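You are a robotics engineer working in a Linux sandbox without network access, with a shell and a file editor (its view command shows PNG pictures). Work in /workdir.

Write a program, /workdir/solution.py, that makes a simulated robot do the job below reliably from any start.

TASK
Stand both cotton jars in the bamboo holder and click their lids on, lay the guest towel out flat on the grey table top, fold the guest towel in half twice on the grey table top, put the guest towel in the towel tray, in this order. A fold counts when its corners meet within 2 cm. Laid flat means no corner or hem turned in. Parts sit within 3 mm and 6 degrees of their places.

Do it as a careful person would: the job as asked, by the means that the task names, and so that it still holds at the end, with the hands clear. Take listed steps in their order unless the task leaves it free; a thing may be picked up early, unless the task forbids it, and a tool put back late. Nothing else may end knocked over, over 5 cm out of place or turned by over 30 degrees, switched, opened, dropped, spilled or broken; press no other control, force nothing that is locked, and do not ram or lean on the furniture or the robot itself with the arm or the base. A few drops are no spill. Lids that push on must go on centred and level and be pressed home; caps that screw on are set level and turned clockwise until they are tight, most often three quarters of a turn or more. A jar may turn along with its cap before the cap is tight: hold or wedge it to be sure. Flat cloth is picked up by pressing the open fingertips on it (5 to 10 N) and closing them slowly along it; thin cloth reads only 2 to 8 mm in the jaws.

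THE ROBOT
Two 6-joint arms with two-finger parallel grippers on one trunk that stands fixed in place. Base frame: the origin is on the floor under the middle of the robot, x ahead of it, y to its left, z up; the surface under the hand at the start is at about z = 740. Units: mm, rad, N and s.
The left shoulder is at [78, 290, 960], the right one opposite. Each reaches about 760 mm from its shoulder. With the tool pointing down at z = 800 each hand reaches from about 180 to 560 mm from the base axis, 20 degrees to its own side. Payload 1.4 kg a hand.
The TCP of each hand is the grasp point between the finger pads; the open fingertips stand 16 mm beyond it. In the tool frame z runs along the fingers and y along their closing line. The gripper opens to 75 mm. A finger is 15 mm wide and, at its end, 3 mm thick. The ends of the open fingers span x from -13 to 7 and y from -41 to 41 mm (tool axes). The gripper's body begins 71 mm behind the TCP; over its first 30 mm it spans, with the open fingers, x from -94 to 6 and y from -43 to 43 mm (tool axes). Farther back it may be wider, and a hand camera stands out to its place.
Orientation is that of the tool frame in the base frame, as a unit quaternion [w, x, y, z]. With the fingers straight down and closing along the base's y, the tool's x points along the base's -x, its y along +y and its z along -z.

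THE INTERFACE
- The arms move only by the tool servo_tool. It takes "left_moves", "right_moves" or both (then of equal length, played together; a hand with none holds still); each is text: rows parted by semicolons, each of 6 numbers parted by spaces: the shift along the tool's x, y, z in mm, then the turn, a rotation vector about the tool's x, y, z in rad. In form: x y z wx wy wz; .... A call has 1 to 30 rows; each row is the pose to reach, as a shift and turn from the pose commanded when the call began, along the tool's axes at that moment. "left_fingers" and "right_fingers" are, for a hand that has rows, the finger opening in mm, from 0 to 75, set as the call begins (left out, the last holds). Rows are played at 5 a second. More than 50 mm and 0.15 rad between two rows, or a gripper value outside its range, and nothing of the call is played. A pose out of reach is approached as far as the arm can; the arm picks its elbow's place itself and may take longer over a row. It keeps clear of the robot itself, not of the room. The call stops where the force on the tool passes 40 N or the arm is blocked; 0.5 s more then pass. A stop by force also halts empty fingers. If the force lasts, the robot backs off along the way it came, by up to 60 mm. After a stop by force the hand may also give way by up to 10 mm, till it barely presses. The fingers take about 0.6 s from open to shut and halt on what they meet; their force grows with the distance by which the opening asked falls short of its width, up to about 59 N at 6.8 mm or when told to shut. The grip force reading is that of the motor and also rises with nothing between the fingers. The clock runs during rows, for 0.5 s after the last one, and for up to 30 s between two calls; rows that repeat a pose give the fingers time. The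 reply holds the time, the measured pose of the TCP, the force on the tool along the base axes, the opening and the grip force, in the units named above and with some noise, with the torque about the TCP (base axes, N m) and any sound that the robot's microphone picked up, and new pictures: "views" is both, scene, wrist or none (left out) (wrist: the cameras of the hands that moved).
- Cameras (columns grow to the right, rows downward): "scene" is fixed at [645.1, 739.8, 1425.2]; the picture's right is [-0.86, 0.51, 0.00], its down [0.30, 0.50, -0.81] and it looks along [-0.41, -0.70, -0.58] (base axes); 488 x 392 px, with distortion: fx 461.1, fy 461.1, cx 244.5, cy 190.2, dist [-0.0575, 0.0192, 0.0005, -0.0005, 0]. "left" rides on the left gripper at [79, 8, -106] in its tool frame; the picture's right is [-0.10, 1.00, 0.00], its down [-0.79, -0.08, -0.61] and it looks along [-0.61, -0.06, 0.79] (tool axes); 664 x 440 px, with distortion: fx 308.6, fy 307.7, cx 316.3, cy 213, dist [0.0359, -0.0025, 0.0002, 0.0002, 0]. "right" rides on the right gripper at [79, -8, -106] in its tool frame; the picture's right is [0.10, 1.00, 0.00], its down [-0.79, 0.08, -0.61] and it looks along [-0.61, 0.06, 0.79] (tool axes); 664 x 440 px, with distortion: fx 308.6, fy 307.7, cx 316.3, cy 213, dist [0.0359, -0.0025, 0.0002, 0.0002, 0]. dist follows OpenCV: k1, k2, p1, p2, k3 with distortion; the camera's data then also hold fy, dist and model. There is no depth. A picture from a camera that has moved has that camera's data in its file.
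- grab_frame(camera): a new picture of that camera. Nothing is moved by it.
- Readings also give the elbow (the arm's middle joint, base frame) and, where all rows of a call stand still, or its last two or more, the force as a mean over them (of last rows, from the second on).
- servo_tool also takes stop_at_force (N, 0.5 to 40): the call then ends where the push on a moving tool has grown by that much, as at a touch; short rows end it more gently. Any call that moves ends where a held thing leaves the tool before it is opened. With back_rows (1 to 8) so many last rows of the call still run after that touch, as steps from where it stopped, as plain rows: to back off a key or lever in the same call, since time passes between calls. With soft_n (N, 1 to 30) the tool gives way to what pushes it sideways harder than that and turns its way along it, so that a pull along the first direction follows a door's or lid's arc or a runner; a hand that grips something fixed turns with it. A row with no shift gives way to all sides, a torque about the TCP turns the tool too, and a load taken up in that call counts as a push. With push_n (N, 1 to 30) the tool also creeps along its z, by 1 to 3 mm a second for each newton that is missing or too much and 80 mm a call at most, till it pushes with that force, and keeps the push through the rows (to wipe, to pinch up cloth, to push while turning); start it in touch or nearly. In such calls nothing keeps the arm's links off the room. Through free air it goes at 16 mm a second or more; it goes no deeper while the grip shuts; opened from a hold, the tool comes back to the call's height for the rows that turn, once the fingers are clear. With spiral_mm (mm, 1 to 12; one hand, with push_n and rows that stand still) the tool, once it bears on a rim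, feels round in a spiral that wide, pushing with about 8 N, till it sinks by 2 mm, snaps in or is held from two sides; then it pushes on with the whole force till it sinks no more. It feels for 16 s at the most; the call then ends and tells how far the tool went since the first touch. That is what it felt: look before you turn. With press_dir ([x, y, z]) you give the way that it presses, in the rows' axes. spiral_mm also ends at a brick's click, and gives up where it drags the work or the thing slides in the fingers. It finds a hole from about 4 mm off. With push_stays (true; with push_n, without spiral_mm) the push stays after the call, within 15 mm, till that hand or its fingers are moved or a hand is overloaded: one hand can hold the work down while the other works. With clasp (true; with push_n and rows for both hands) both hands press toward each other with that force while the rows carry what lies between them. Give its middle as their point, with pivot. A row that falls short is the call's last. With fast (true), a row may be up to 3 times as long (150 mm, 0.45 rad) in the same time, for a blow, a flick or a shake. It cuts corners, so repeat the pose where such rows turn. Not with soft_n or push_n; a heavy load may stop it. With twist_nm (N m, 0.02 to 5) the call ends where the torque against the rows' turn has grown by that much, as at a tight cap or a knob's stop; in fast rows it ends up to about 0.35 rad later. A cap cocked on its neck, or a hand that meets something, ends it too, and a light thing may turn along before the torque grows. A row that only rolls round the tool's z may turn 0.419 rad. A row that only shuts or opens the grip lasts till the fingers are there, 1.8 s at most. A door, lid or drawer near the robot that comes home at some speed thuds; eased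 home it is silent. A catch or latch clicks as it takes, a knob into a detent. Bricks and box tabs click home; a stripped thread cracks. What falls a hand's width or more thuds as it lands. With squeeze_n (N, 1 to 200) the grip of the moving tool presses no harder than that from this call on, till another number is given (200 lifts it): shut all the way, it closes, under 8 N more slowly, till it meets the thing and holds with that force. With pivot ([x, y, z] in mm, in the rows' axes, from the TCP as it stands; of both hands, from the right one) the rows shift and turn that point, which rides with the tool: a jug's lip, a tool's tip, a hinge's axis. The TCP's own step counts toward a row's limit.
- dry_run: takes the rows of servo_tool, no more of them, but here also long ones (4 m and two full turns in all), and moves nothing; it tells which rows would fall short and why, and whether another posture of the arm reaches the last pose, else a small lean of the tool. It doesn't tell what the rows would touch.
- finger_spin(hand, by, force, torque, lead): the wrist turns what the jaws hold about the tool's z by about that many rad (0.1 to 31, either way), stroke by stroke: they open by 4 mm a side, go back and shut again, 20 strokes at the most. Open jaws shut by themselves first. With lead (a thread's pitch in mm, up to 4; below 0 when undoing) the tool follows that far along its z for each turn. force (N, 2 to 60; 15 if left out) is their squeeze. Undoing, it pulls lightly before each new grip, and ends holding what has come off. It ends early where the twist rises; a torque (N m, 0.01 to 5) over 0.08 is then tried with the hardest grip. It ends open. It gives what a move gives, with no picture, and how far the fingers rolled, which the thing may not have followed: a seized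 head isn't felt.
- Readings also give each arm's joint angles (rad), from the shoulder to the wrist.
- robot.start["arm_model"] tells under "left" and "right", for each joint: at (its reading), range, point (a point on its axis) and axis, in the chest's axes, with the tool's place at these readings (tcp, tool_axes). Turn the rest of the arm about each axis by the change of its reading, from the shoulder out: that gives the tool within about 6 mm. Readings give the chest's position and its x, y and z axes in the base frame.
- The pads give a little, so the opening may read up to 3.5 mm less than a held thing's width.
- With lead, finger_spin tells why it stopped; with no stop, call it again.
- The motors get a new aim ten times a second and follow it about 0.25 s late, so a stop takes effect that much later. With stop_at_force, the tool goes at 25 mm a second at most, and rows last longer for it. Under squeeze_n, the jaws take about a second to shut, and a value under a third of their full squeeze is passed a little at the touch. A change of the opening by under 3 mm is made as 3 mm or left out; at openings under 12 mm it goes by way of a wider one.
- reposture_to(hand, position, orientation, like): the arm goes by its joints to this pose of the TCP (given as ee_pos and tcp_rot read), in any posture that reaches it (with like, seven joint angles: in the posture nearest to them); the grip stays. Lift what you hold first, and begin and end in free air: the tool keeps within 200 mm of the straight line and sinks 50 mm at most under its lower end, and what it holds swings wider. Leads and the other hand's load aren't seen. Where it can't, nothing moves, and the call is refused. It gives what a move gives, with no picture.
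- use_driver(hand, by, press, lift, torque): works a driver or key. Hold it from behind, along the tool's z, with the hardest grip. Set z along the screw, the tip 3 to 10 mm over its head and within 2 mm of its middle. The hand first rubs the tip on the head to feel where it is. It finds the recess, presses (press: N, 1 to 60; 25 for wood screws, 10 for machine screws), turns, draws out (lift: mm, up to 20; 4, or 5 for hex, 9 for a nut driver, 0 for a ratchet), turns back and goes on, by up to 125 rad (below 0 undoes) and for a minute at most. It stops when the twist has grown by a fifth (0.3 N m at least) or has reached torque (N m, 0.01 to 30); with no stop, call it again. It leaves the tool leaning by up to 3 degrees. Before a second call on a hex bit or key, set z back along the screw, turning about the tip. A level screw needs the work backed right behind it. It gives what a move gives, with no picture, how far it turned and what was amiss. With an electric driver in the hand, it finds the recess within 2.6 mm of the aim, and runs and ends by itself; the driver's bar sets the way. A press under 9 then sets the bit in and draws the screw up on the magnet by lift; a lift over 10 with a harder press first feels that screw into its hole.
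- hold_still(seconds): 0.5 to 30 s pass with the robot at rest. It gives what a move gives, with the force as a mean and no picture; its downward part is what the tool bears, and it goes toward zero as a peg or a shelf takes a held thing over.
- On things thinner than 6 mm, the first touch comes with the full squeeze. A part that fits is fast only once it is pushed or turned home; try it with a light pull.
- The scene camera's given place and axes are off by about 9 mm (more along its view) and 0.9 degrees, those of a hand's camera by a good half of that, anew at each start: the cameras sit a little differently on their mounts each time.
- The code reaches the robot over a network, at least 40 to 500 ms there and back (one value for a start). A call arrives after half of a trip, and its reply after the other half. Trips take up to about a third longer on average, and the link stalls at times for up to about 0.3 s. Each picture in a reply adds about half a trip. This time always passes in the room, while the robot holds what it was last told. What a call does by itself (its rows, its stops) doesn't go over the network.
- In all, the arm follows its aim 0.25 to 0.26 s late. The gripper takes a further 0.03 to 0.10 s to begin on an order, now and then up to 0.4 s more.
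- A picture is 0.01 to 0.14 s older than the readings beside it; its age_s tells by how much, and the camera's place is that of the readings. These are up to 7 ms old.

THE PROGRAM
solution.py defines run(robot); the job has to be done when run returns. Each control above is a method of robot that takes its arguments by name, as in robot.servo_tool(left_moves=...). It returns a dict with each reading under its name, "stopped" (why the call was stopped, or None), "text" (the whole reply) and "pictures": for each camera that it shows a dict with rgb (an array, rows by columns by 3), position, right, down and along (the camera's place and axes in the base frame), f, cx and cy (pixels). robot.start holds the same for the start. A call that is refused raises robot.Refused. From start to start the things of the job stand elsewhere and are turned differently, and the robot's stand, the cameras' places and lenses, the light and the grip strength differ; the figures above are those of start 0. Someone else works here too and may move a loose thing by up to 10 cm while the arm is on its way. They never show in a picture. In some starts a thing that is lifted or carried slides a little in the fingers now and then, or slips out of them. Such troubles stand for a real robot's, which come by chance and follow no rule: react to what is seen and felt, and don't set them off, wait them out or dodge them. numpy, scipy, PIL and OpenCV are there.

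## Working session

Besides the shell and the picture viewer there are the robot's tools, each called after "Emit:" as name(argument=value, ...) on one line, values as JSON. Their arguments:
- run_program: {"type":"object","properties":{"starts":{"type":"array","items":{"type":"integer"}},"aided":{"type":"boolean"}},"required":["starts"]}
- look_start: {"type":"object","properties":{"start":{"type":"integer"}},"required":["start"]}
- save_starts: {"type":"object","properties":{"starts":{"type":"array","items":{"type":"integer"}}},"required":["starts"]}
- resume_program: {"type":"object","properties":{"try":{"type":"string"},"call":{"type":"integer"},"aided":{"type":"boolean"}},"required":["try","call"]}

Start 0 reads:
clock: 0.0
left_ee_pos: [299.5, 146.2, 966.8]
left_tcp_rot: [0.0, 0.002, 1.0, -0.003]
left_ft_force: [-0.8, 0.4, -0.2]
left_moment: [-0.03, -0.02, 0.02]
left_opening: 75.0
left_finger_force: 0.0
left_joint angles: [0.494, 0.19, 0.0, 1.669, 1.279, 1.566, 0.49]
left_elbow: [122.0, 266.9, 1219.0]
right_ee_pos: [316.0, -103.7, 967.3]
right_tcp_rot: [-0.003, -0.002, 1.0, 0.002]
right_ft_force: [0.0, -1.1, -0.2]
right_moment: [0.02, 0.02, -0.01]
right_opening: 75.0
right_finger_force: 0.1
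right_joint angles: [0.576, 0.339, 0.0, 1.48, 1.328, 1.564, 0.572]
right_elbow: [150.0, -241.1, 1209.0]
chest position: [-0.0, 0.0, 960.1]
chest axes: [[1.0, 0.0, 0.0], [0.0, 1.0, 0.0], [0.0, 0.0, 1.0]]
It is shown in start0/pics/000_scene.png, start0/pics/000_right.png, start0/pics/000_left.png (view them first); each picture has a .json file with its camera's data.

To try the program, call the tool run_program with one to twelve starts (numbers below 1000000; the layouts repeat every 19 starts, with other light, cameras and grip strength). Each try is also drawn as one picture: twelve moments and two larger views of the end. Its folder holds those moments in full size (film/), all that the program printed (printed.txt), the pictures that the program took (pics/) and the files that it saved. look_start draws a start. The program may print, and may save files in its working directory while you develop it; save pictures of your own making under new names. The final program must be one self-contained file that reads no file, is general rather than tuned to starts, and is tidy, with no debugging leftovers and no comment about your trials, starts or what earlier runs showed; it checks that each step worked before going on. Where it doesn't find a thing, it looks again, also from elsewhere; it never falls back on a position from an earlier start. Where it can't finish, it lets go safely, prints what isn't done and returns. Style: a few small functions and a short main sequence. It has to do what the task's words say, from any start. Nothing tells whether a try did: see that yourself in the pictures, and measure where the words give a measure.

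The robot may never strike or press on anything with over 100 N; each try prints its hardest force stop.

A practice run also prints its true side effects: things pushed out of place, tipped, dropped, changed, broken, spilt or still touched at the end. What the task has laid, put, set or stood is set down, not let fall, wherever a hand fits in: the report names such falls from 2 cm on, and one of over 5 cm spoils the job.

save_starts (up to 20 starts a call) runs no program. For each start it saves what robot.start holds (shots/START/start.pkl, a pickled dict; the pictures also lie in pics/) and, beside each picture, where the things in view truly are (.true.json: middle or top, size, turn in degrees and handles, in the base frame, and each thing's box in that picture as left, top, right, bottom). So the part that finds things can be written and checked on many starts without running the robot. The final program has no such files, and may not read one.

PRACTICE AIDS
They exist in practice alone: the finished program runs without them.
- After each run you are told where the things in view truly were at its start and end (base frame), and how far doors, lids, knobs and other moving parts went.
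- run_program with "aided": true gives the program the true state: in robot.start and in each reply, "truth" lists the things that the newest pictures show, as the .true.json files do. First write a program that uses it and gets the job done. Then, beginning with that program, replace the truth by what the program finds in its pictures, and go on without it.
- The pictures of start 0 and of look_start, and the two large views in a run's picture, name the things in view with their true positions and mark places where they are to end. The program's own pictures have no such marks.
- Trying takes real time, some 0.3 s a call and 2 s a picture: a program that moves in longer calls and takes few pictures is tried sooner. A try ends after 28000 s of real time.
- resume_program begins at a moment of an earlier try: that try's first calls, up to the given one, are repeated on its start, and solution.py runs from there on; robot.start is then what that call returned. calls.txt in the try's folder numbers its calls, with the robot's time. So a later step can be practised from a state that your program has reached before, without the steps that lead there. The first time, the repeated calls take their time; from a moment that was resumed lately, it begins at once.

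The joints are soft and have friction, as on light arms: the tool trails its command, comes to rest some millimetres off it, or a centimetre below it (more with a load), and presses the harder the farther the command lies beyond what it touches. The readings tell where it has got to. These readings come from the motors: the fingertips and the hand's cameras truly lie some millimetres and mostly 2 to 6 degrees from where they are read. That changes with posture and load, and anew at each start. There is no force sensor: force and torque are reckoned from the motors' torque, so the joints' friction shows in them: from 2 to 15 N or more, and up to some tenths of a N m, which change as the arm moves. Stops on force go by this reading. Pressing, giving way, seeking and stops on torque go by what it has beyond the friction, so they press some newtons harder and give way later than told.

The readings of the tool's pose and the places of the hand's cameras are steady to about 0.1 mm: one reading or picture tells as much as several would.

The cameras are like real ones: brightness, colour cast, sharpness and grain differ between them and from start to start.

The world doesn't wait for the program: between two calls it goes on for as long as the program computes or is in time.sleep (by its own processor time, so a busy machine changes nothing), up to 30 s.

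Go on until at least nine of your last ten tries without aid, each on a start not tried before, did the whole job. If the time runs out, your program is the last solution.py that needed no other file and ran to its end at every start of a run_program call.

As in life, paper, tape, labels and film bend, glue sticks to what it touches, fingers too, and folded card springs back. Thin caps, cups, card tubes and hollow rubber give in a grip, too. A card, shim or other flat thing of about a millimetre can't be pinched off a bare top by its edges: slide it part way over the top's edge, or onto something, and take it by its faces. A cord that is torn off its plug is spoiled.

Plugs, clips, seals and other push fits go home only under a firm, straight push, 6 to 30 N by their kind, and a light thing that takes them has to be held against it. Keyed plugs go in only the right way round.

```bash
cd /workdir; ls -laR . | head -50; cat start0/pics/*.json; nproc; free -g; python3 -V; pip list 2>/dev/null
```

```text
.:
total 16
drwxr-xr-x  4 agent agent 4096 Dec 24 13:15 .
drwxr-xr-x 22 root  root  4096 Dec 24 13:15 ..
drwxr-xr-x  2 agent agent 4096 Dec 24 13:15 pics
drwxr-xr-x  3 agent agent 4096 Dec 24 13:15 start0

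./pics:
total 8
drwxr-xr-x 2 agent agent 4096 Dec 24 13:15 .
drwxr-xr-x 4 agent agent 4096 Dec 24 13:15 ..

./start0:
total 12
drwxr-xr-x 3 agent agent 4096 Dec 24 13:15 .
drwxr-xr-x 4 agent agent 4096 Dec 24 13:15 ..
drwxr-xr-x 2 agent agent 4096 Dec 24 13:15 pics

./start0/pics:
total 908
drwxr-xr-x 2 agent agent   4096 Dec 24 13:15 .
drwxr-xr-x 3 agent agent   4096 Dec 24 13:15 ..
-rw-r--r-- 1 agent agent    276 Jan  1  1970 000_left.json
-rw-r--r-- 1 agent agent 303719 Jan  1  1970 000_left.png
-rw-r--r-- 1 agent agent    275 Jan  1  1970 000_right.json
-rw-r--r-- 1 agent agent 304976 Jan  1  1970 000_right.png
-rw-r--r-- 1 agent agent    275 Jan  1  1970 000_scene.json
-rw-r--r-- 1 agent agent 294421 Jan  1  1970 000_scene.png
{"position": [220.8, 155.3, 1071.8], "right": [0.1028, 0.9946, -0.0059], "down": [0.7861, -0.0776, 0.6132], "along": [0.6094, -0.0676, -0.7899], "f": 308.6, "cx": 316.3, "cy": 213.0, "fy": 307.7, "dist": [0.0359, -0.0025, 0.0002, 0.0002, 0], "model": "radial", "age_s": 0.046}{"position": [236.1, -111.3, 1074.4], "right": [-0.0998, 0.9951, 0.0031], "down": [0.7904, 0.0773, 0.6076], "along": [0.6043, 0.0631, -0.7942], "f": 308.6, "cx": 316.3, "cy": 213.0, "fy": 307.7, "dist": [0.0359, -0.0025, 0.0002, 0.0002, 0], "model": "radial", "age_s": 0.026}{"position": [645.1, 739.8, 1425.2], "right": [-0.8626, 0.5058, 0.0], "down": [0.2951, 0.5033, -0.8122], "along": [-0.4108, -0.7006, -0.5834], "f": 461.1, "cx": 244.5, "cy": 190.2, "fy": 461.1, "dist": [-0.0575, 0.0192, 0.0005, -0.0005, 0], "model": "radial", "age_s": 0.047}2
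               total        used        free      shared  buff/cache   available
Mem:               3           0           3           0           0           3
Swap:              0           0           0
Python 3.13.15
```

View /workdir/start0/pics/000_scene.png

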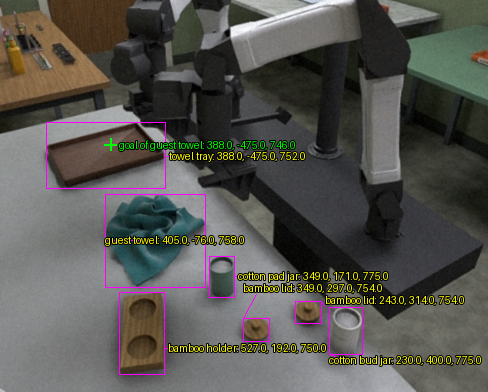

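View /workdir/start0/pics/000_left.png

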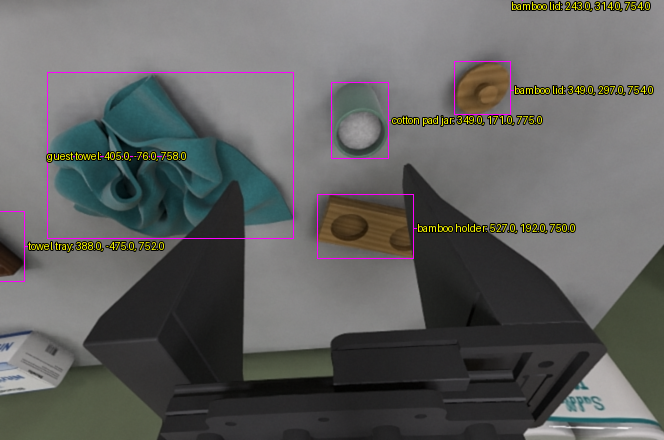

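View /workdir/start0/pics/000_right.png

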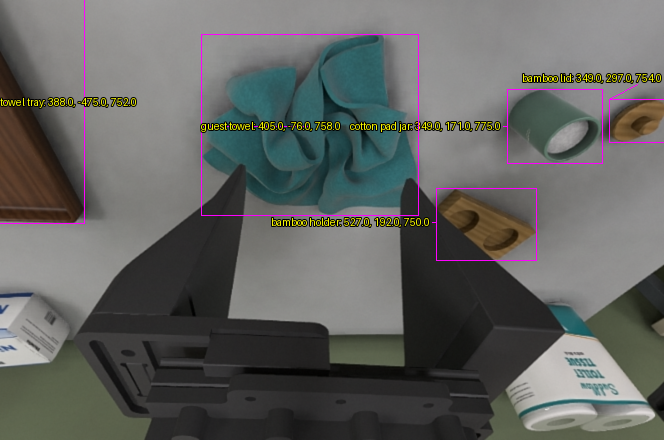

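Emit:
save_starts(starts=[0,1,2,3,4,5,6,7,8,9,10,11,12,13,14,15,16,17,18,19])

```text
shots/0: start.pkl, pics/000_scene.true.json, pics/000_right.true.json, pics/000_left.true.json
shots/1: start.pkl, pics/000_scene.true.json, pics/000_right.true.json, pics/000_left.true.json
shots/2: start.pkl, pics/000_scene.true.json, pics/000_right.true.json, pics/000_left.true.json
shots/3: start.pkl, pics/000_scene.true.json, pics/000_right.true.json, pics/000_left.true.json
shots/4: start.pkl, pics/000_scene.true.json, pics/000_right.true.json, pics/000_left.true.json
shots/5: start.pkl, pics/000_scene.true.json, pics/000_right.true.json, pics/000_left.true.json
shots/6: start.pkl, pics/000_scene.true.json, pics/000_right.true.json, pics/000_left.true.json
shots/7: start.pkl, pics/000_scene.true.json, pics/000_right.true.json, pics/000_left.true.json
shots/8: start.pkl, pics/000_scene.true.json, pics/000_right.true.json, pics/000_left.true.json
shots/9: start.pkl, pics/000_scene.true.json, pics/000_right.true.json, pics/000_left.true.json
shots/10: start.pkl, pics/000_scene.true.json, pics/000_right.true.json, pics/000_left.true.json
shots/11: start.pkl, pics/000_scene.true.json, pics/000_right.true.json, pics/000_left.true.json
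shots/12: start.pkl, pics/000_scene.true.json, pics/000_right.true.json, pics/000_left.true.json
shots/13: start.pkl, pics/000_scene.true.json, pics/000_right.true.json, pics/000_left.true.json
shots/14: start.pkl, pics/000_scene.true.json, pics/000_right.true.json, pics/000_left.true.json
shots/15: start.pkl, pics/000_scene.true.json, pics/000_right.true.json, pics/000_left.true.json
shots/16: start.pkl, pics/000_scene.true.json, pics/000_right.true.json, pics/000_left.true.json
shots/17: start.pkl, pics/000_scene.true.json, pics/000_right.true.json, pics/000_left.true.json
shots/18: start.pkl, pics/000_scene.true.json, pics/000_right.true.json, pics/000_left.true.json
shots/19: start.pkl, pics/000_scene.true.json, pics/000_right.true.json, pics/000_left.true.json
```

```bash
cd /workdir; ls shots/0 shots/0/pics; cat shots/0/pics/000_scene.true.json; echo; python3 -c "
import pickle
d=pickle.load(open('shots/0/start.pkl','rb'))
for k,v in d.items():
    if k=='pictures':
        for c,p in v.items(): print(c,{a:(b.shape if a=='rgb' else b) for a,b in p.items()})
    else: print(k,repr(v))
"; python3 -c "
import cv2,scipy,numpy,PIL;print(cv2.__version__,scipy.__version__,numpy.__version__,PIL.__version__)"; python3 -c "import matplotlib" ; python3 -c "import mujoco"; python3 -c "import torch"; python3 -c "import sklearn"; which gcc g++ cc
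```

```text
shots/0:
pics
start.pkl

shots/0/pics:
000_left.json
000_left.png
000_left.true.json
000_right.json
000_right.png
000_right.true.json
000_scene.json
000_scene.png
000_scene.true.json
{"time_s": 0.0, "things": [{"name": "bamboo holder", "centre": [527.0, 192.0, 750.0], "size": [160.0, 73.0, 20.0], "yaw": -112.0, "tilt": 0, "foot_top_z": [740.0, 760.0], "box": [119, 292, 164, 374]}, {"name": "cotton bud jar", "centre": [230.0, 400.0, 775.0], "size": [49.0, 49.0, 70.0], "yaw": 92.0, "tilt": 0, "foot_top_z": [740.0, 810.0], "box": [329, 307, 362, 354]}, {"name": "cotton pad jar", "centre": [349.0, 171.0, 775.0], "size": [49.0, 49.0, 70.0], "yaw": 56.0, "tilt": 0, "foot_top_z": [740.0, 810.0], "box": [209, 256, 234, 297]}, {"name": "bamboo lid", "centre": [243.0, 314.0, 754.0], "size": [49.0, 49.0, 28.0], "yaw": -116.0, "tilt": 0, "foot_top_z": [740.0, 768.0], "box": [295, 301, 321, 323]}, {"name": "bamboo lid", "centre": [349.0, 297.0, 754.0], "size": [49.0, 49.0, 28.0], "yaw": -87.0, "tilt": 0, "foot_top_z": [740.0, 768.0], "box": [243, 318, 269, 341]}, {"name": "guest towel", "centre": [405.0, -76.0, 758.0], "corners": [[496.0, -124.0, 743.0], [497.0, 75.0, 743.0], [288.0, -25.0, 744.0], [388.0, -186.0, 768.0]], "top_z": 809.0, "own_corners": [[349.0, -105.0, 743.0], [450.0, -182.0, 743.0], [497.0, 75.0, 743.0], [314.0, -78.0, 775.0]], "lies_open": 0.33, "box": [105, 194, 205, 287]}, {"name": "grey table top", "top": [538.0, -100.0, 740.0], "size": [1380.0, 680.0], "yaw": -90.0}, {"name": "tray", "top": [388.0, -475.0, 746.0], "size": [218.0, 278.0], "yaw": -90.0}, {"name": "towel tray", "centre": [388.0, -475.0, 752.0], "size": [230.0, 290.0, 25.0], "yaw": -90.0, "tilt": 0, "foot_top_z": [740.0, 765.0], "box": [46, 122, 165, 188]}]}
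stopped None
text 'clock: 0.0\nleft_ee_pos: [299.5, 146.2, 966.8]\nleft_tcp_rot: [0.0, 0.002, 1.0, -0.003]\nleft_ft_force: [-0.8, 0.4, -0.2]\nleft_moment: [-0.03, -0.02, 0.02]\nleft_opening: 75.0\nleft_finger_force: 0.0\nleft_joint angles: [0.494, 0.19, 0.0, 1.669, 1.279, 1.566, 0.49]\nleft_elbow: [122.0, 266.9, 1219.0]\nright_ee_pos: [316.0, -103.7, 967.3]\nright_tcp_rot: [-0.003, -0.002, 1.0, 0.002]\nright_ft_force: [0.0, -1.1, -0.2]\nright_moment: [0.02, 0.02, -0.01]\nright_opening: 75.0\nright_finger_force: 0.1\nright_joint angles: [0.576, 0.339, 0.0, 1.48, 1.328, 1.564, 0.572]\nright_elbow: [150.0, -241.1, 1209.0]\nchest position: [-0.0, 0.0, 960.1]\nchest axes: [[1.0, 0.0, 0.0], [0.0, 1.0, 0.0], [0.0, 0.0, 1.0]]'
clock 0.0
left_ee_pos [299.5, 146.2, 966.8]
left_tcp_rot [0.0, 0.002, 1.0, -0.003]
left_ft_force [-0.8, 0.4, -0.2]
left_moment [-0.03, -0.02, 0.02]
left_opening 75.0
left_finger_force 0.0
left_joint angles [0.494, 0.19, 0.0, 1.669, 1.279, 1.566, 0.49]
left_elbow [122.0, 266.9, 1219.0]
right_ee_pos [316.0, -103.7, 967.3]
right_tcp_rot [-0.003, -0.002, 1.0, 0.002]
right_ft_force [0.0, -1.1, -0.2]
right_moment [0.02, 0.02, -0.01]
right_opening 75.0
right_finger_force 0.1
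right_joint angles [0.576, 0.339, 0.0, 1.48, 1.328, 1.564, 0.572]
right_elbow [150.0, -241.1, 1209.0]
chest position [-0.0, 0.0, 960.1]
chest axes [[1.0, 0.0, 0.0], [0.0, 1.0, 0.0], [0.0, 0.0, 1.0]]
scene {'position': array([ 645.1,  739.8, 1425.2]), 'right': array([-0.8626,  0.5058,  0.    ]), 'down': array([ 0.2951,  0.5033, -0.8122]), 'along': array([-0.4108, -0.7006, -0.5834]), 'f': 461.1, 'cx': 244.5, 'cy': 190.2, 'fy': 461.1, 'dist': array([-0.0575,  0.0192,  0.0005, -0.0005,  0.    ]), 'model': 'radial', 'age_s': 0.047, 'rgb': (392, 488, 3)}
right {'position': array([ 236.1, -111.3, 1074.4]), 'right': array([-0.0998,  0.9951,  0.0031]), 'down': array([0.7904, 0.0773, 0.6076]), 'along': array([ 0.6043,  0.0631, -0.7942]), 'f': 308.6, 'cx': 316.3, 'cy': 213.0, 'fy': 307.7, 'dist': array([ 0.0359, -0.0025,  0.0002,  0.0002,  0.    ]), 'model': 'radial', 'age_s': 0.026, 'rgb': (440, 664, 3)}
left {'position': array([ 220.8,  155.3, 1071.8]), 'right': array([ 0.1028,  0.9946, -0.0059]), 'down': array([ 0.7861, -0.0776,  0.6132]), 'along': array([ 0.6094, -0.0676, -0.7899]), 'f': 308.6, 'cx': 316.3, 'cy': 213.0, 'fy': 307.7, 'dist': array([ 0.0359, -0.0025,  0.0002,  0.0002,  0.    ]), 'model': 'radial', 'age_s': 0.046, 'rgb': (440, 664, 3)}
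arm_model {'left': {'at': [0.49393, 0.19094, 0.0, 1.66836, 1.28002, 1.56539, 0.49009], 'range': [[-2.58309, 3.01942], [-1.53589, 2.05949], [0.0, 0.0], [0.03491, 3.05433], [-1.53589, 1.53589], [0.03491, 3.10669], [-2.05949, 2.05949]], 'point': [[60.0, 300.0, -40.9], [77.6, 290.5, 0.0], [77.6, 290.5, 0.0], [121.7, 266.7, 259.2], [343.6, 147.3, 247.0], [378.5, 128.5, 173.1], [343.7, 147.0, 137.7]], 'axis': [[0.0, 0.0, -1.0], [0.474, 0.8805, 0.0], [0.0, 0.0, 0.0], [0.474, 0.8805, 0.0], [0.474, 0.8805, 0.0], [0.8805, -0.474, 0.0023], [0.0005, 0.0059, 1.0]], 'slides': [False, False, False, False, False, False, False], 'tcp': [299.6, 146.4, 6.7], 'tool_axes': [[-1.0, 0.0038, 0.0005], [0.0038, 1.0, -0.0059], [-0.0005, -0.0059, -1.0]]}, 'right': {'at': [0.57666, 0.33772, 0.0, 1.48056, 1.32767, 1.56469, 0.57282], 'range': [[-2.58309, 3.01942], [-1.53589, 2.05949], [0.0, 0.0], [0.03491, 3.05433], [-1.53589, 1.53589], [0.03491, 3.10669], [-2.05949, 2.05949]], 'point': [[60.0, -300.0, -40.9], [76.8, -289.1, 0.0], [76.8, -289.1, 0.0], [150.1, -241.4, 249.1], [361.5, -103.8, 247.2], [394.4, -82.5, 173.1], [361.0, -104.0, 137.9]], 'axis': [[0.0, 0.0, 1.0], [-0.5452, 0.8383, 0.0], [0.0, 0.0, 0.0], [-0.5452, 0.8383, 0.0], [-0.5452, 0.8383, 0.0], [-0.8383, -0.5452, 0.0045], [-0.0071, 0.0027, -1.0]], 'slides': [False, False, False, False, False, False, False], 'tcp': [316.1, -103.8, 7.2], 'tool_axes': [[-1.0, -0.0038, 0.0071], [-0.0038, 1.0, 0.0028], [-0.0071, 0.0027, -1.0]]}}
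4.12.0 1.16.1 2.3.5 12.3.0Traceback (most recent call last):
  File "<string>", line 1, in <module>
    import matplotlib
ModuleNotFoundError: No module named 'matplotlib'
Traceback (most recent call last):
  File "<string>", line 1, in <module>
    import torch
ModuleNotFoundError: No module named 'torch'
Traceback (most recent call last):
  File "<string>", line 1, in <module>
    import sklearn
ModuleNotFoundError: No module named 'sklearn'
which: no gcc in (/usr/local/sbin:/usr/local/bin:/usr/sbin:/usr/bin:/sbin:/bin)
which: no g++ in (/usr/local/sbin:/usr/local/bin:/usr/sbin:/usr/bin:/sbin:/bin)
which: no cc in (/usr/local/sbin:/usr/local/bin:/usr/sbin:/usr/bin:/sbin:/bin)
```

```bash
cd /workdir; mkdir -p dev tmp; cat > dev/montage.py <<'E'
import cv2,numpy as np,sys
def montage(ims,cols,scale=1.0,labels=None):
    h=max(i.shape[0] for i in ims);w=max(i.shape[1] for i in ims)
    rows=(len(ims)+cols-1)//cols
    M=np.zeros((rows*h,cols*w,3),np.uint8)
    for k,i in enumerate(ims):
        i=i.copy()
        if labels: cv2.putText(i,str(labels[k]),(5,22),0,0.7,(0,255,255),2)
        M[k//cols*h:k//cols*h+i.shape[0],k%cols*w:k%cols*w+i.shape[1]]=i
    return cv2.resize(M,None,fx=scale,fy=scale,interpolation=cv2.INTER_AREA if scale<1 else cv2.INTER_CUBIC)
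E
python3 -c "
import sys;sys.path.insert(0,'dev')
from montage import *
import pickle
for a,b in ((0,12),(12,20)):
    ims=[pickle.load(open(f'shots/{s}/start.pkl','rb'))['pictures']['scene']['rgb'][...,::-1] for s in range(a,b)]
    cv2.imwrite(f'tmp/m{a}.png',montage(ims,4,1,list(range(a,b))))
"
```

```text
(no output)
```

View /workdir/tmp/m0.png

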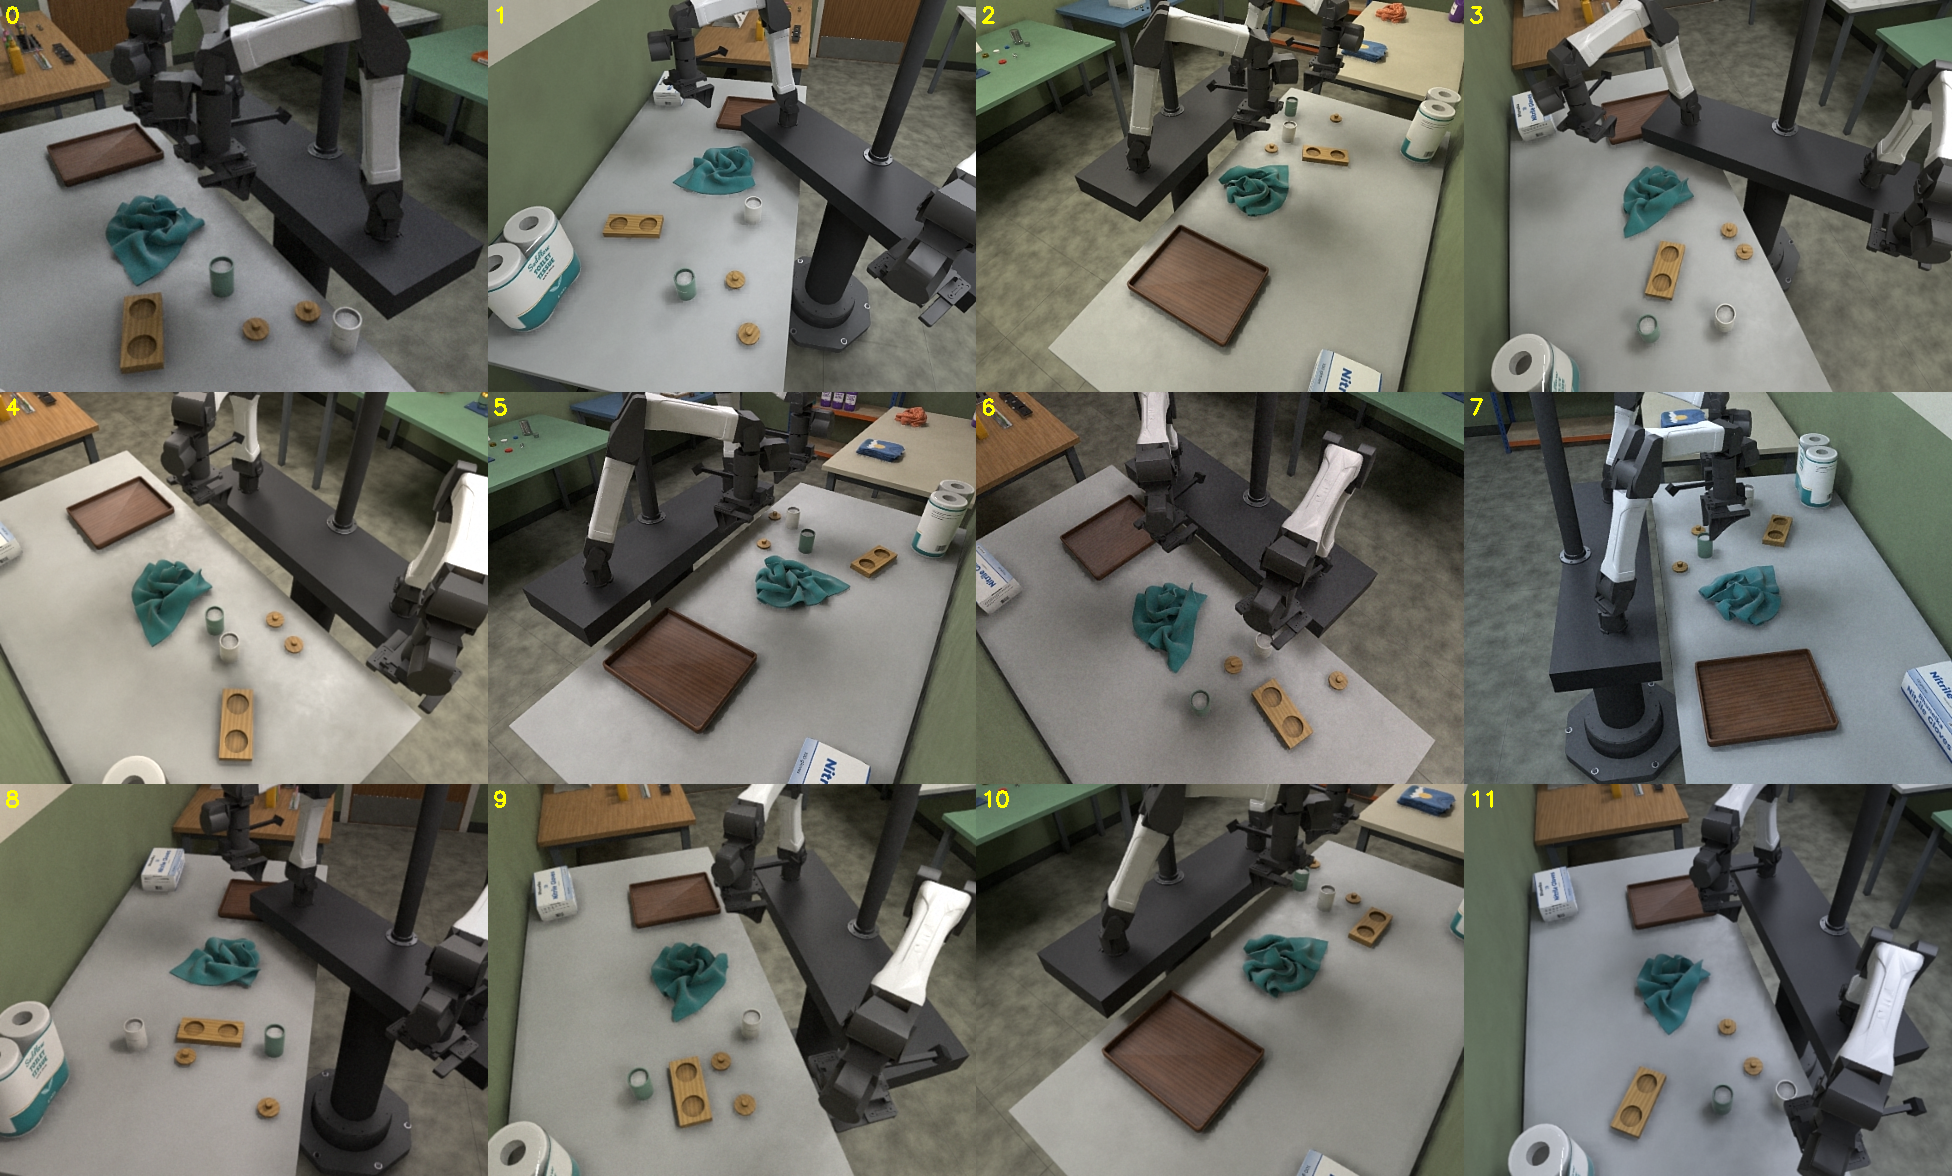

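View /workdir/tmp/m12.png

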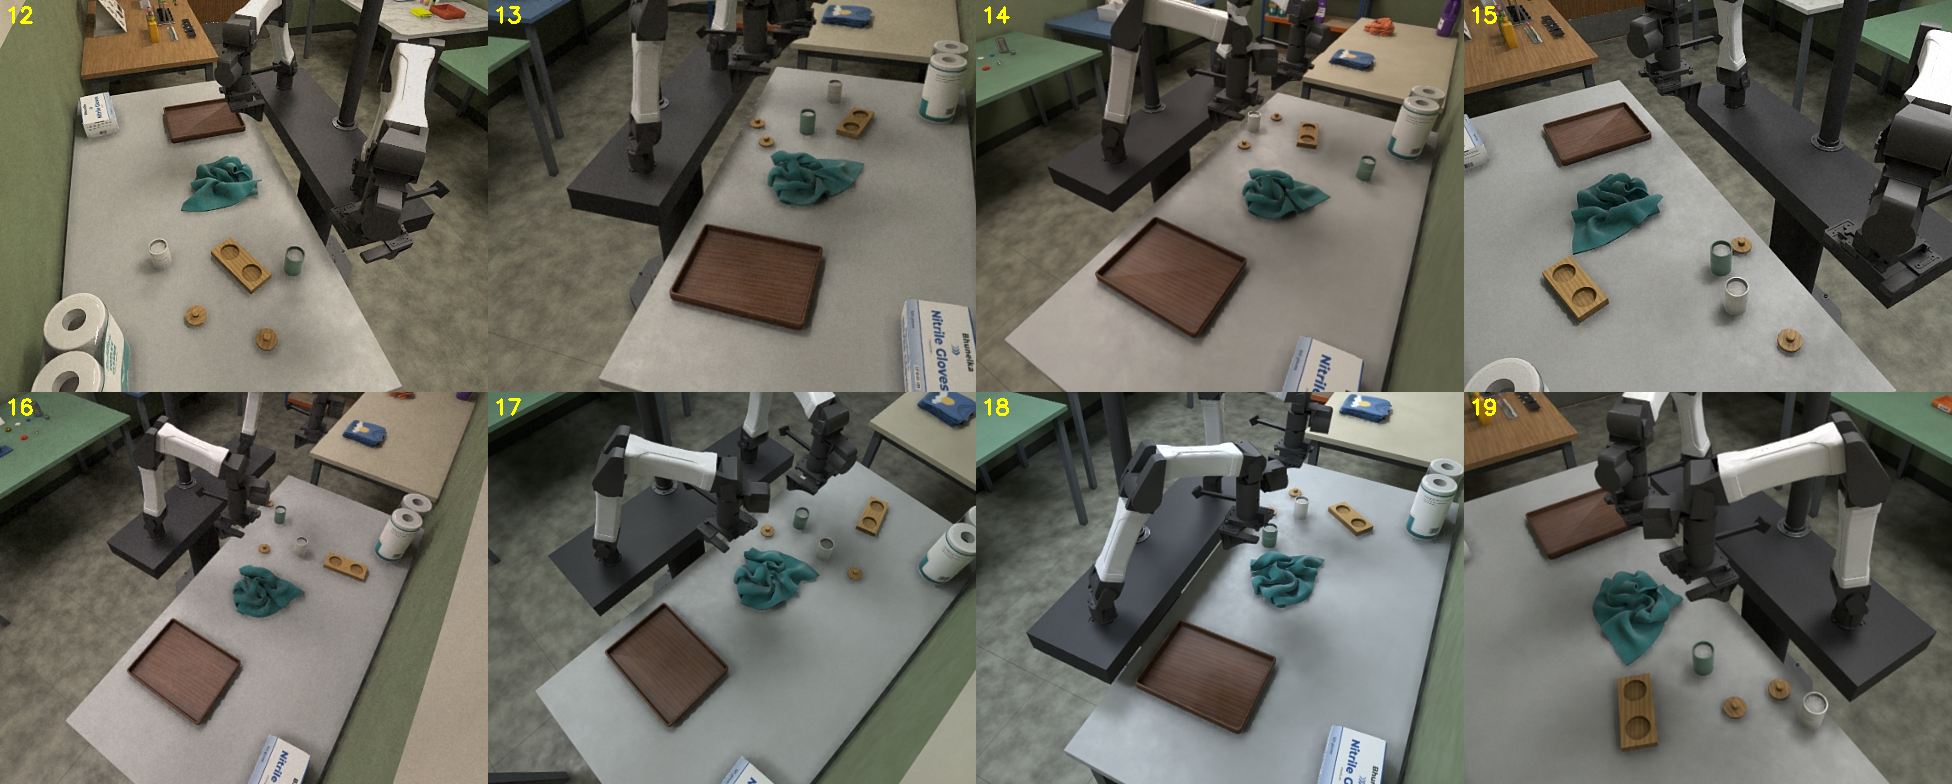

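```bash
cd /workdir; python3 -c "
import json,pickle
for s in range(20):
    T={}
    for c in ('scene','left','right'):
        for t in json.load(open(f'shots/{s}/pics/000_{c}.true.json'))['things']:
            T[(t['name'],tuple(t.get('centre',t.get('top'))))]=t
    d=pickle.load(open(f'shots/{s}/start.pkl','rb'))
    print('==',s,d['left_ee_pos'],d['right_ee_pos'],d['chest position'],d['pictures']['scene']['position'],d['pictures']['scene']['f'],d['pictures']['left']['f'],d['pictures']['scene']['rgb'].shape,d['pictures']['left']['rgb'].shape)
    print('; '.join(f\"{k[0]} {[int(x) for x in k[1]]} {[int(x) for x in t.get('size',[])]} {t.get('yaw',t.get('lies_open'))}\" for k,t in T.items() if k[0]!='tray'))
"; python3 -c "import mujoco; print(mujoco.__version__)"; python3 -c "
import pkgutil;print([m.name for m in pkgutil.iter_modules() if 'site' in str(m.module_finder)])"
```

```text
== 0 [299.5, 146.2, 966.8] [316.0, -103.7, 967.3] [-0.0, 0.0, 960.1] [ 645.1  739.8 1425.2] 461.1 308.6 (392, 488, 3) (440, 664, 3)
bamboo holder [527, 192, 750] [160, 73, 20] -112.0; cotton bud jar [230, 400, 775] [49, 49, 70] 92.0; cotton pad jar [349, 171, 775] [49, 49, 70] 56.0; bamboo lid [243, 314, 754] [49, 49, 28] -116.0; bamboo lid [349, 297, 754] [49, 49, 28] -87.0; guest towel [405, -76, 758] [] 0.33; grey table top [538, -100, 740] [1380, 680] -90.0; towel tray [388, -475, 752] [230, 290, 25] -90.0
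== 1 [312.8, 357.3, 960.5] [329.4, -407.8, 987.1] [-0.0, -0.1, 960.0] [ 784.3  439.5 1509.7] 341.9 308.6 (392, 488, 3) (440, 664, 3)
bamboo holder [661, -259, 750] [160, 73, 20] -36.0; cotton bud jar [356, -96, 775] [49, 49, 70] 7.0; cotton pad jar [633, 7, 775] [49, 49, 70] 111.0; bamboo lid [517, 49, 754] [49, 49, 28] 102.0; bamboo lid [570, 180, 754] [49, 49, 28] 22.0; guest towel [300, -327, 757] [] 0.37; grey table top [380, -380, 740] [1380, 680] -135.0; towel tray [9, -540, 752] [230, 290, 25] -135.0
== 2 [369.6, 253.3, 966.9] [312.1, -115.3, 966.9] [-0.2, 0.1, 960.0] [ 671.  -831.1 1510.3] 336.2 308.6 (392, 488, 3) (440, 664, 3)
bamboo holder [498, 174, 750] [160, 73, 20] 20.0; cotton bud jar [340, 205, 775] [49, 49, 70] 112.0; cotton pad jar [276, 378, 775] [49, 49, 70] 85.0; bamboo lid [457, 432, 754] [49, 49, 28] 118.0; bamboo lid [314, 112, 754] [49, 49, 28] 47.0; guest towel [356, -110, 758] [] 0.33; grey table top [538, -100, 740] [1380, 680] -90.0; towel tray [388, -475, 752] [230, 290, 25] -90.0
== 3 [313.1, 353.4, 962.3] [315.2, -450.7, 966.6] [0.1, -0.0, 960.2] [ 850.   137.9 1635.3] 347.2 308.6 (392, 488, 3) (440, 664, 3)
bamboo holder [528, -135, 750] [160, 73, 20] -165.0; cotton bud jar [588, 68, 775] [49, 49, 70] 72.0; cotton pad jar [691, -86, 775] [49, 49, 70] -125.0; bamboo lid [336, -29, 754] [49, 49, 28] -161.0; bamboo lid [383, 39, 754] [49, 49, 28] -58.0; guest towel [315, -297, 758] [] 0.31; grey table top [380, -380, 740] [1380, 680] -135.0; towel tray [9, -540, 752] [230, 290, 25] -135.0
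== 4 [280.8, 431.3, 996.1] [286.2, -171.8, 1019.8] [0.0, -0.0, 960.0] [ 750.6  488.4 1679. ] 411.1 308.6 (392, 488, 3) (440, 664, 3)
bamboo holder [536, 234, 750] [160, 73, 20] 49.0; cotton bud jar [436, 80, 775] [49, 49, 70] -23.0; cotton pad jar [416, -7, 775] [49, 49, 70] 83.0; bamboo lid [277, 77, 754] [49, 49, 28] -22.0; bamboo lid [291, 166, 754] [49, 49, 28] 78.0; guest towel [448, -186, 758] [] 0.32; grey table top [538, -200, 740] [1380, 680] -90.0
== 5 [250.6, 304.4, 966.1] [272.1, -21.2, 966.9] [-0.1, 0.0, 960.1] [ 723.8 -683.2 1440.6] 354.7 308.6 (392, 488, 3) (440, 664, 3)
bamboo holder [599, 333, 750] [160, 73, 20] 74.0; cotton bud jar [275, 384, 775] [49, 49, 70] -85.0; cotton pad jar [381, 274, 775] [49, 49, 70] 166.0; bamboo lid [194, 399, 754] [49, 49, 28] -8.0; bamboo lid [254, 213, 754] [49, 49, 28] 53.0; guest towel [418, 78, 758] [] 0.34; grey table top [488, 50, 740] [1380, 680] -90.0; towel tray [338, -325, 752] [230, 290, 25] -90.0
== 6 [265.9, 365.0, 966.3] [272.3, 21.7, 967.2] [0.1, -0.0, 959.9] [ 621.5  555.  1705.9] 370.1 308.6 (392, 488, 3) (440, 664, 3)
bamboo holder [365, 491, 750] [160, 73, 20] -101.0; cotton bud jar [275, 342, 775] [49, 49, 70] 148.0; cotton pad jar [501, 341, 775] [49, 49, 70] 32.0; bamboo lid [197, 539, 754] [49, 49, 28] 78.0; bamboo lid [366, 319, 754] [49, 49, 28] 154.0; guest towel [395, 82, 759] [] 0.31; grey table top [488, 100, 740] [1380, 680] -90.0; towel tray [338, -275, 752] [230, 290, 25] -90.0
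== 7 [351.1, 180.2, 966.8] [314.6, -113.1, 988.4] [-0.1, -0.1, 960.0] [  159.8 -1186.2  1693.4] 506.3 308.6 (392, 488, 3) (440, 664, 3)
bamboo holder [596, 190, 750] [160, 73, 20] 65.0; cotton bud jar [530, 389, 775] [49, 49, 70] -25.0; cotton pad jar [336, 105, 775] [49, 49, 70] 154.0; bamboo lid [249, 41, 754] [49, 49, 28] -154.0; bamboo lid [331, 231, 754] [49, 49, 28] 178.0; guest towel [413, -127, 757] [] 0.36; grey table top [538, -100, 740] [1380, 680] -90.0; towel tray [388, -475, 752] [230, 290, 25] -90.0
== 8 [306.6, 375.8, 963.5] [255.1, -300.8, 1021.5] [-0.1, -0.1, 959.9] [ 968.4  684.7 1694.9] 506.3 308.6 (392, 488, 3) (440, 664, 3)
bamboo holder [527, -88, 750] [160, 73, 20] 139.0; cotton bud jar [695, -165, 775] [49, 49, 70] 123.0; cotton pad jar [430, 44, 775] [49, 49, 70] 41.0; bamboo lid [619, -56, 754] [49, 49, 28] 118.0; bamboo lid [545, 174, 754] [49, 49, 28] 5.0; guest towel [336, -300, 758] [] 0.33; grey table top [416, -345, 740] [1380, 680] -135.0; towel tray [45, -504, 752] [230, 290, 25] -135.0
== 9 [231.6, 494.9, 965.6] [268.6, -48.4, 966.8] [0.0, -0.1, 960.2] [ 537.4  702.3 1613.8] 396.4 308.6 (392, 488, 3) (440, 664, 3)
bamboo holder [525, 292, 750] [160, 73, 20] -91.0; cotton bud jar [339, 170, 775] [49, 49, 70] 154.0; cotton pad jar [630, 260, 775] [49, 49, 70] 59.0; bamboo lid [412, 359, 754] [49, 49, 28] -68.0; bamboo lid [436, 237, 754] [49, 49, 28] -45.0; guest towel [453, -78, 759] [] 0.35; grey table top [588, -50, 740] [1380, 680] -90.0
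== 10 [256.1, 301.4, 966.5] [273.0, 15.1, 966.9] [-0.3, -0.0, 959.9] [ 694.1 -679.1 1518.4] 389.2 308.6 (392, 488, 3) (440, 664, 3)
bamboo holder [490, 295, 750] [160, 73, 20] 89.0; cotton bud jar [331, 301, 775] [49, 49, 70] -62.0; cotton pad jar [216, 346, 775] [49, 49, 70] 2.0; bamboo lid [185, 492, 754] [49, 49, 28] 94.0; bamboo lid [388, 391, 754] [49, 49, 28] -104.0; guest towel [354, -7, 758] [] 0.34; grey table top [488, 0, 740] [1380, 680] -90.0
== 11 [247.5, 596.2, 964.8] [270.6, -45.2, 966.6] [-0.2, 0.0, 959.9] [ 521.8  729.5 1668.7] 388.6 308.6 (392, 488, 3) (440, 664, 3)
bamboo holder [607, 335, 750] [160, 73, 20] 56.0; cotton bud jar [273, 422, 775] [49, 49, 70] -51.0; cotton pad jar [416, 393, 775] [49, 49, 70] -167.0; bamboo lid [342, 190, 754] [49, 49, 28] -106.0; bamboo lid [313, 319, 754] [49, 49, 28] -6.0; guest towel [460, -5, 759] [] 0.31; grey table top [538, 0, 740] [1380, 680] -90.0; towel tray [388, -375, 752] [230, 290, 25] -90.0
== 12 [178.7, 534.4, 966.1] [273.1, 2.9, 967.0] [0.1, -0.2, 960.0] [ 572.3  860.7 1540. ] 349.7 308.6 (392, 488, 3) (440, 664, 3)
bamboo holder [433, 368, 750] [160, 73, 20] 116.0; cotton bud jar [630, 295, 775] [49, 49, 70] 174.0; cotton pad jar [303, 414, 775] [49, 49, 70] -124.0; bamboo lid [572, 474, 754] [49, 49, 28] -154.0; bamboo lid [431, 574, 754] [49, 49, 28] -116.0; guest towel [392, 48, 758] [] 0.33; grey table top [538, 50, 740] [1380, 680] -90.0; towel tray [388, -325, 752] [230, 290, 25] -90.0
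== 13 [299.9, 146.7, 1021.2] [254.5, -98.7, 1021.0] [0.1, -0.1, 959.9] [  619.  -1218.   1611.1] 506.3 308.6 (392, 488, 3) (440, 664, 3)
bamboo holder [537, 235, 750] [160, 73, 20] 77.0; cotton bud jar [445, 381, 775] [49, 49, 70] -2.0; cotton pad jar [394, 156, 775] [49, 49, 70] -144.0; bamboo lid [290, 52, 754] [49, 49, 28] 165.0; bamboo lid [236, 148, 754] [49, 49, 28] -130.0; guest towel [436, -98, 758] [] 0.36; grey table top [538, -100, 740] [1380, 680] -90.0
== 14 [340.8, 199.7, 966.7] [313.1, -116.6, 966.9] [-0.0, -0.1, 959.9] [ 757.4 -861.  1427.3] 349.8 308.6 (392, 488, 3) (440, 664, 3)
bamboo holder [449, 291, 750] [160, 73, 20] 106.0; cotton bud jar [249, 228, 775] [49, 49, 70] -94.0; cotton pad jar [694, 150, 775] [49, 49, 70] 37.0; bamboo lid [290, 355, 754] [49, 49, 28] 132.0; bamboo lid [275, 103, 754] [49, 49, 28] 80.0; guest towel [484, -90, 759] [] 0.32; towel tray [388, -475, 752] [230, 290, 25] -90.0
== 15 [267.5, 451.4, 1016.1] [291.1, -162.4, 1014.7] [-0.1, -0.0, 960.1] [ 710.7  696.2 1530.3] 441.8 308.6 (392, 488, 3) (440, 664, 3)
bamboo holder [680, 36, 750] [160, 73, 20] -77.0; cotton bud jar [397, 246, 775] [49, 49, 70] -120.0; cotton pad jar [372, 142, 775] [49, 49, 70] -106.0; bamboo lid [351, 371, 754] [49, 49, 28] 48.0; bamboo lid [297, 113, 754] [49, 49, 28] 91.0; guest towel [505, -171, 758] [] 0.34; grey table top [588, -150, 740] [1380, 680] -90.0
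== 16 [291.1, 409.4, 964.1] [331.2, -215.0, 966.6] [-0.0, 0.1, 960.0] [ 763.3 -793.  1699.4] 303.0 308.6 (392, 488, 3) (440, 664, 3)
bamboo holder [714, 41, 750] [160, 73, 20] -174.0; cotton bud jar [523, 13, 775] [49, 49, 70] 166.0; cotton pad jar [363, 129, 775] [49, 49, 70] -152.0; bamboo lid [268, 195, 754] [49, 49, 28] -102.0; bamboo lid [394, -55, 754] [49, 49, 28] 27.0; guest towel [489, -247, 759] [] 0.31; grey table top [588, -250, 740] [1380, 680] -90.0
== 17 [306.3, 249.5, 966.5] [269.6, -50.4, 966.8] [0.1, 0.1, 960.0] [ 720.9 -442.5 1749.9] 356.5 308.6 (392, 488, 3) (440, 664, 3)
bamboo holder [502, 500, 750] [160, 73, 20] -74.0; cotton bud jar [475, 239, 775] [49, 49, 70] 97.0; cotton pad jar [337, 282, 775] [49, 49, 70] 61.0; bamboo lid [599, 256, 754] [49, 49, 28] -35.0; bamboo lid [279, 175, 754] [49, 49, 28] -79.0; guest towel [404, 33, 758] [] 0.35; grey table top [538, 0, 740] [1380, 680] -90.0; towel tray [388, -375, 752] [230, 290, 25] -90.0
== 18 [258.1, 346.7, 987.8] [273.2, 2.3, 967.0] [-0.0, -0.1, 959.8] [ 676.5 -864.  1775.9] 465.4 308.6 (392, 488, 3) (440, 664, 3)
bamboo holder [494, 511, 750] [160, 73, 20] 144.0; cotton bud jar [327, 457, 775] [49, 49, 70] -162.0; cotton pad jar [286, 268, 775] [49, 49, 70] 21.0; bamboo lid [227, 420, 754] [49, 49, 28] -130.0; bamboo lid [268, 570, 754] [49, 49, 28] 47.0; guest towel [385, 127, 758] [] 0.32; grey table top [488, 100, 740] [1380, 680] -90.0; towel tray [338, -275, 752] [230, 290, 25] -90.0
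== 19 [301.0, 147.6, 966.9] [316.3, -105.8, 966.8] [0.0, -0.2, 960.2] [ 626.6  623.7 1588. ] 431.6 308.6 (392, 488, 3) (440, 664, 3)
bamboo holder [527, 192, 750] [160, 73, 20] -112.0; cotton bud jar [230, 400, 775] [49, 49, 70] 92.0; cotton pad jar [349, 171, 775] [49, 49, 70] 56.0; bamboo lid [243, 314, 754] [49, 49, 28] -116.0; bamboo lid [349, 297, 754] [49, 49, 28] -87.0; guest towel [405, -76, 758] [] 0.33; grey table top [538, -100, 740] [1380, 680] -90.0; towel tray [388, -475, 752] [230, 290, 25] -90.0
3.10.0
['OpenGL', 'PIL', 'absl', 'etils', 'fsspec', 'glfw', 'importlib_resources', 'mujoco', 'numpy', 'scipy', 'typing_extensions', 'zipp']
```

```bash
cd /workdir; cat > dev/kin0.py <<'E'
import pickle,numpy as np
from scipy.spatial.transform import Rotation as Rot
np.set_printoptions(precision=2,suppress=True,linewidth=200)
def fk(m,q):
    R=np.eye(3);t=np.zeros(3);P=[];A=[]
    for i in range(7):
        a=np.array(m['axis'][i]);p=np.array(m['point'][i])
        P.append(R@p+t);A.append(R@a)
        if not a.any(): continue
        Ri=Rot.from_rotvec(a/np.linalg.norm(a)*(q[i]-m['at'][i])).as_matrix()
        t=R@(p-Ri@p)+t;R=R@Ri
    return R@np.array(m['tcp'])+t,R@np.array(m['tool_axes']).T,np.array(P),np.array(A)
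for s in (0,1,5,11):
    d=pickle.load(open(f'shots/{s}/start.pkl','rb'))
    for h in ('left','right'):
        p,R,P,A=fk(d['arm_model'][h],[0,0,0,np.pi/2,np.pi/2,np.pi/2,0])
        print(s,h,p,R.ravel());print(P.ravel());print(A.ravel())
E
python3 dev/kin0.py
cat > solution.py <<'E'
import numpy as np, time
def run(robot):
    t=time.time()
    print(dir(robot))
    r=robot.servo_tool(left_moves="0 0 20 0 0 0; 0 0 40 0 0 0")
    print(r['text']); print(r.keys()); print(time.time()-t)
    print(r.get('truth'))
    r=robot.hold_still(seconds=1)
    print(r['text'])
    r=robot.dry_run(left_moves="-400 0 0 0 0 0")
    print(r)
    r=robot.servo_tool(left_moves="0 0 0 0 0 0",left_fingers=0,views="wrist")
    print(r['text']); print(r['pictures'].keys()); print(time.time()-t)
    print(r.get('truth'))
    r=robot.grab_frame(camera="scene")
    print(r['text']); print(r.keys()); print(time.time()-t)
    print(r.get('truth'))
    for k in range(10):
        r=robot.servo_tool(left_moves="0 1 0 0 0 0")
        print(r['clock'],r['left_ee_pos'],r['left_tcp_rot'],r['left_ft_force'],r['left_joint angles'])
    for k in range(20):
        r=robot.servo_tool(left_moves="0 -1 0 0 0 0")
        print(r['clock'],r['left_ee_pos'],r['left_tcp_rot'],r['left_ft_force'],r['left_joint angles'])
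    print(time.time()-t)
E
```

```text
0 left [281.01 299.97  83.67] [-1. -0.  0. -0.  1. -0. -0. -0. -1.]
[ 60.   300.   -40.9   80.   299.98   0.    80.   299.98   0.    80.01 299.93 264.   325.05 300.   324.   364.52 299.99 250.01 325.03 299.97 214.7 ]
[ 0.  0. -1. -0.  1.  0.  0.  0.  0. -0.  1. -0. -0.  1.  0.  1.  0.  0. -0.  0.  1.]
0 right [ 280.98 -300.     83.64] [-1.  0. -0.  0.  1.  0.  0.  0. -1.]
[  60.   -300.    -40.9    80.03 -300.02    0.     80.03 -300.02    0.     80.   -300.    264.01  325.02 -299.91  323.95  364.54 -299.99  250.02  324.97 -300.02  214.65]
[ 0.  0.  1.  0.  1.  0.  0.  0.  0.  0.  1.  0.  0.  1.  0. -1.  0.  0. -0.  0. -1.]
1 left [280.97 300.02  83.75] [-1. -0.  0.  0.  1.  0. -0.  0. -1.]
[ 60.   300.   -40.9   80.04 300.01   0.    80.04 300.01   0.    79.98 299.97 263.98 325.05 299.98 324.   364.48 300.01 250.04 324.97 300.02 214.7 ]
[ 0.  0. -1. -0.  1.  0.  0.  0.  0. -0.  1.  0. -0.  1.  0.  1.  0.  0. -0. -0.  1.]
1 right [ 280.99 -299.97   83.67] [-1. -0.  0. -0.  1.  0. -0.  0. -1.]
[  60.   -300.    -40.9    79.99 -300.01    0.     79.99 -300.01    0.     80.   -300.02  264.06  325.02 -299.97  323.98  364.48 -299.96  250.02  324.97 -299.97  214.68]
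[ 0.  0.  1. -0.  1.  0.  0.  0.  0. -0.  1.  0. -0.  1.  0. -1. -0. -0.  0.  0. -1.]
5 left [280.98 300.01  83.64] [-1.  0. -0.  0.  1. -0. -0. -0. -1.]
[ 60.   300.   -40.9   80.   299.95  -0.    80.   299.95  -0.    80.02 300.   263.96 324.96 299.98 323.99 364.49 299.98 249.95 325.04 300.02 214.69]
[ 0.  0. -1. -0.  1.  0.  0.  0.  0. -0.  1.  0. -0.  1.  0.  1.  0.  0.  0.  0.  1.]
5 right [ 280.99 -300.08   83.72] [-1.  0.  0.  0.  1.  0. -0.  0. -1.]
[  60.   -300.    -40.9    80.03 -300.02    0.     80.03 -300.02    0.     79.99 -299.94  263.99  324.92 -300.    324.05  364.51 -300.04  250.    325.02 -300.05  214.75]
[ 0.  0.  1.  0.  1.  0.  0.  0.  0.  0.  1. -0.  0.  1. -0. -1.  0. -0.  0.  0. -1.]
11 left [281.07 299.96  83.72] [-1.  0.  0.  0.  1.  0.  0.  0. -1.]
[ 60.   300.   -40.9   80.01 299.97   0.    80.01 299.97   0.    80.07 300.   263.98 324.97 300.   324.04 364.52 300.   249.94 325.06 300.01 214.73]
[ 0.  0. -1. -0.  1.  0.  0.  0.  0. -0.  1.  0. -0.  1.  0.  1. -0.  0. -0. -0.  1.]
11 right [ 280.99 -299.96   83.71] [-1. -0. -0. -0.  1.  0.  0. -0. -1.]
[  60.   -300.    -40.9    80.01 -299.98    0.     80.01 -299.98    0.     80.03 -299.99  264.01  325.03 -299.97  323.97  364.55 -299.99  250.01  325.02 -299.97  214.67]
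[ 0.  0.  1. -0.  1.  0.  0.  0.  0. -0.  1. -0. -0.  1.  0. -1. -0.  0. -0.  0. -1.]
```

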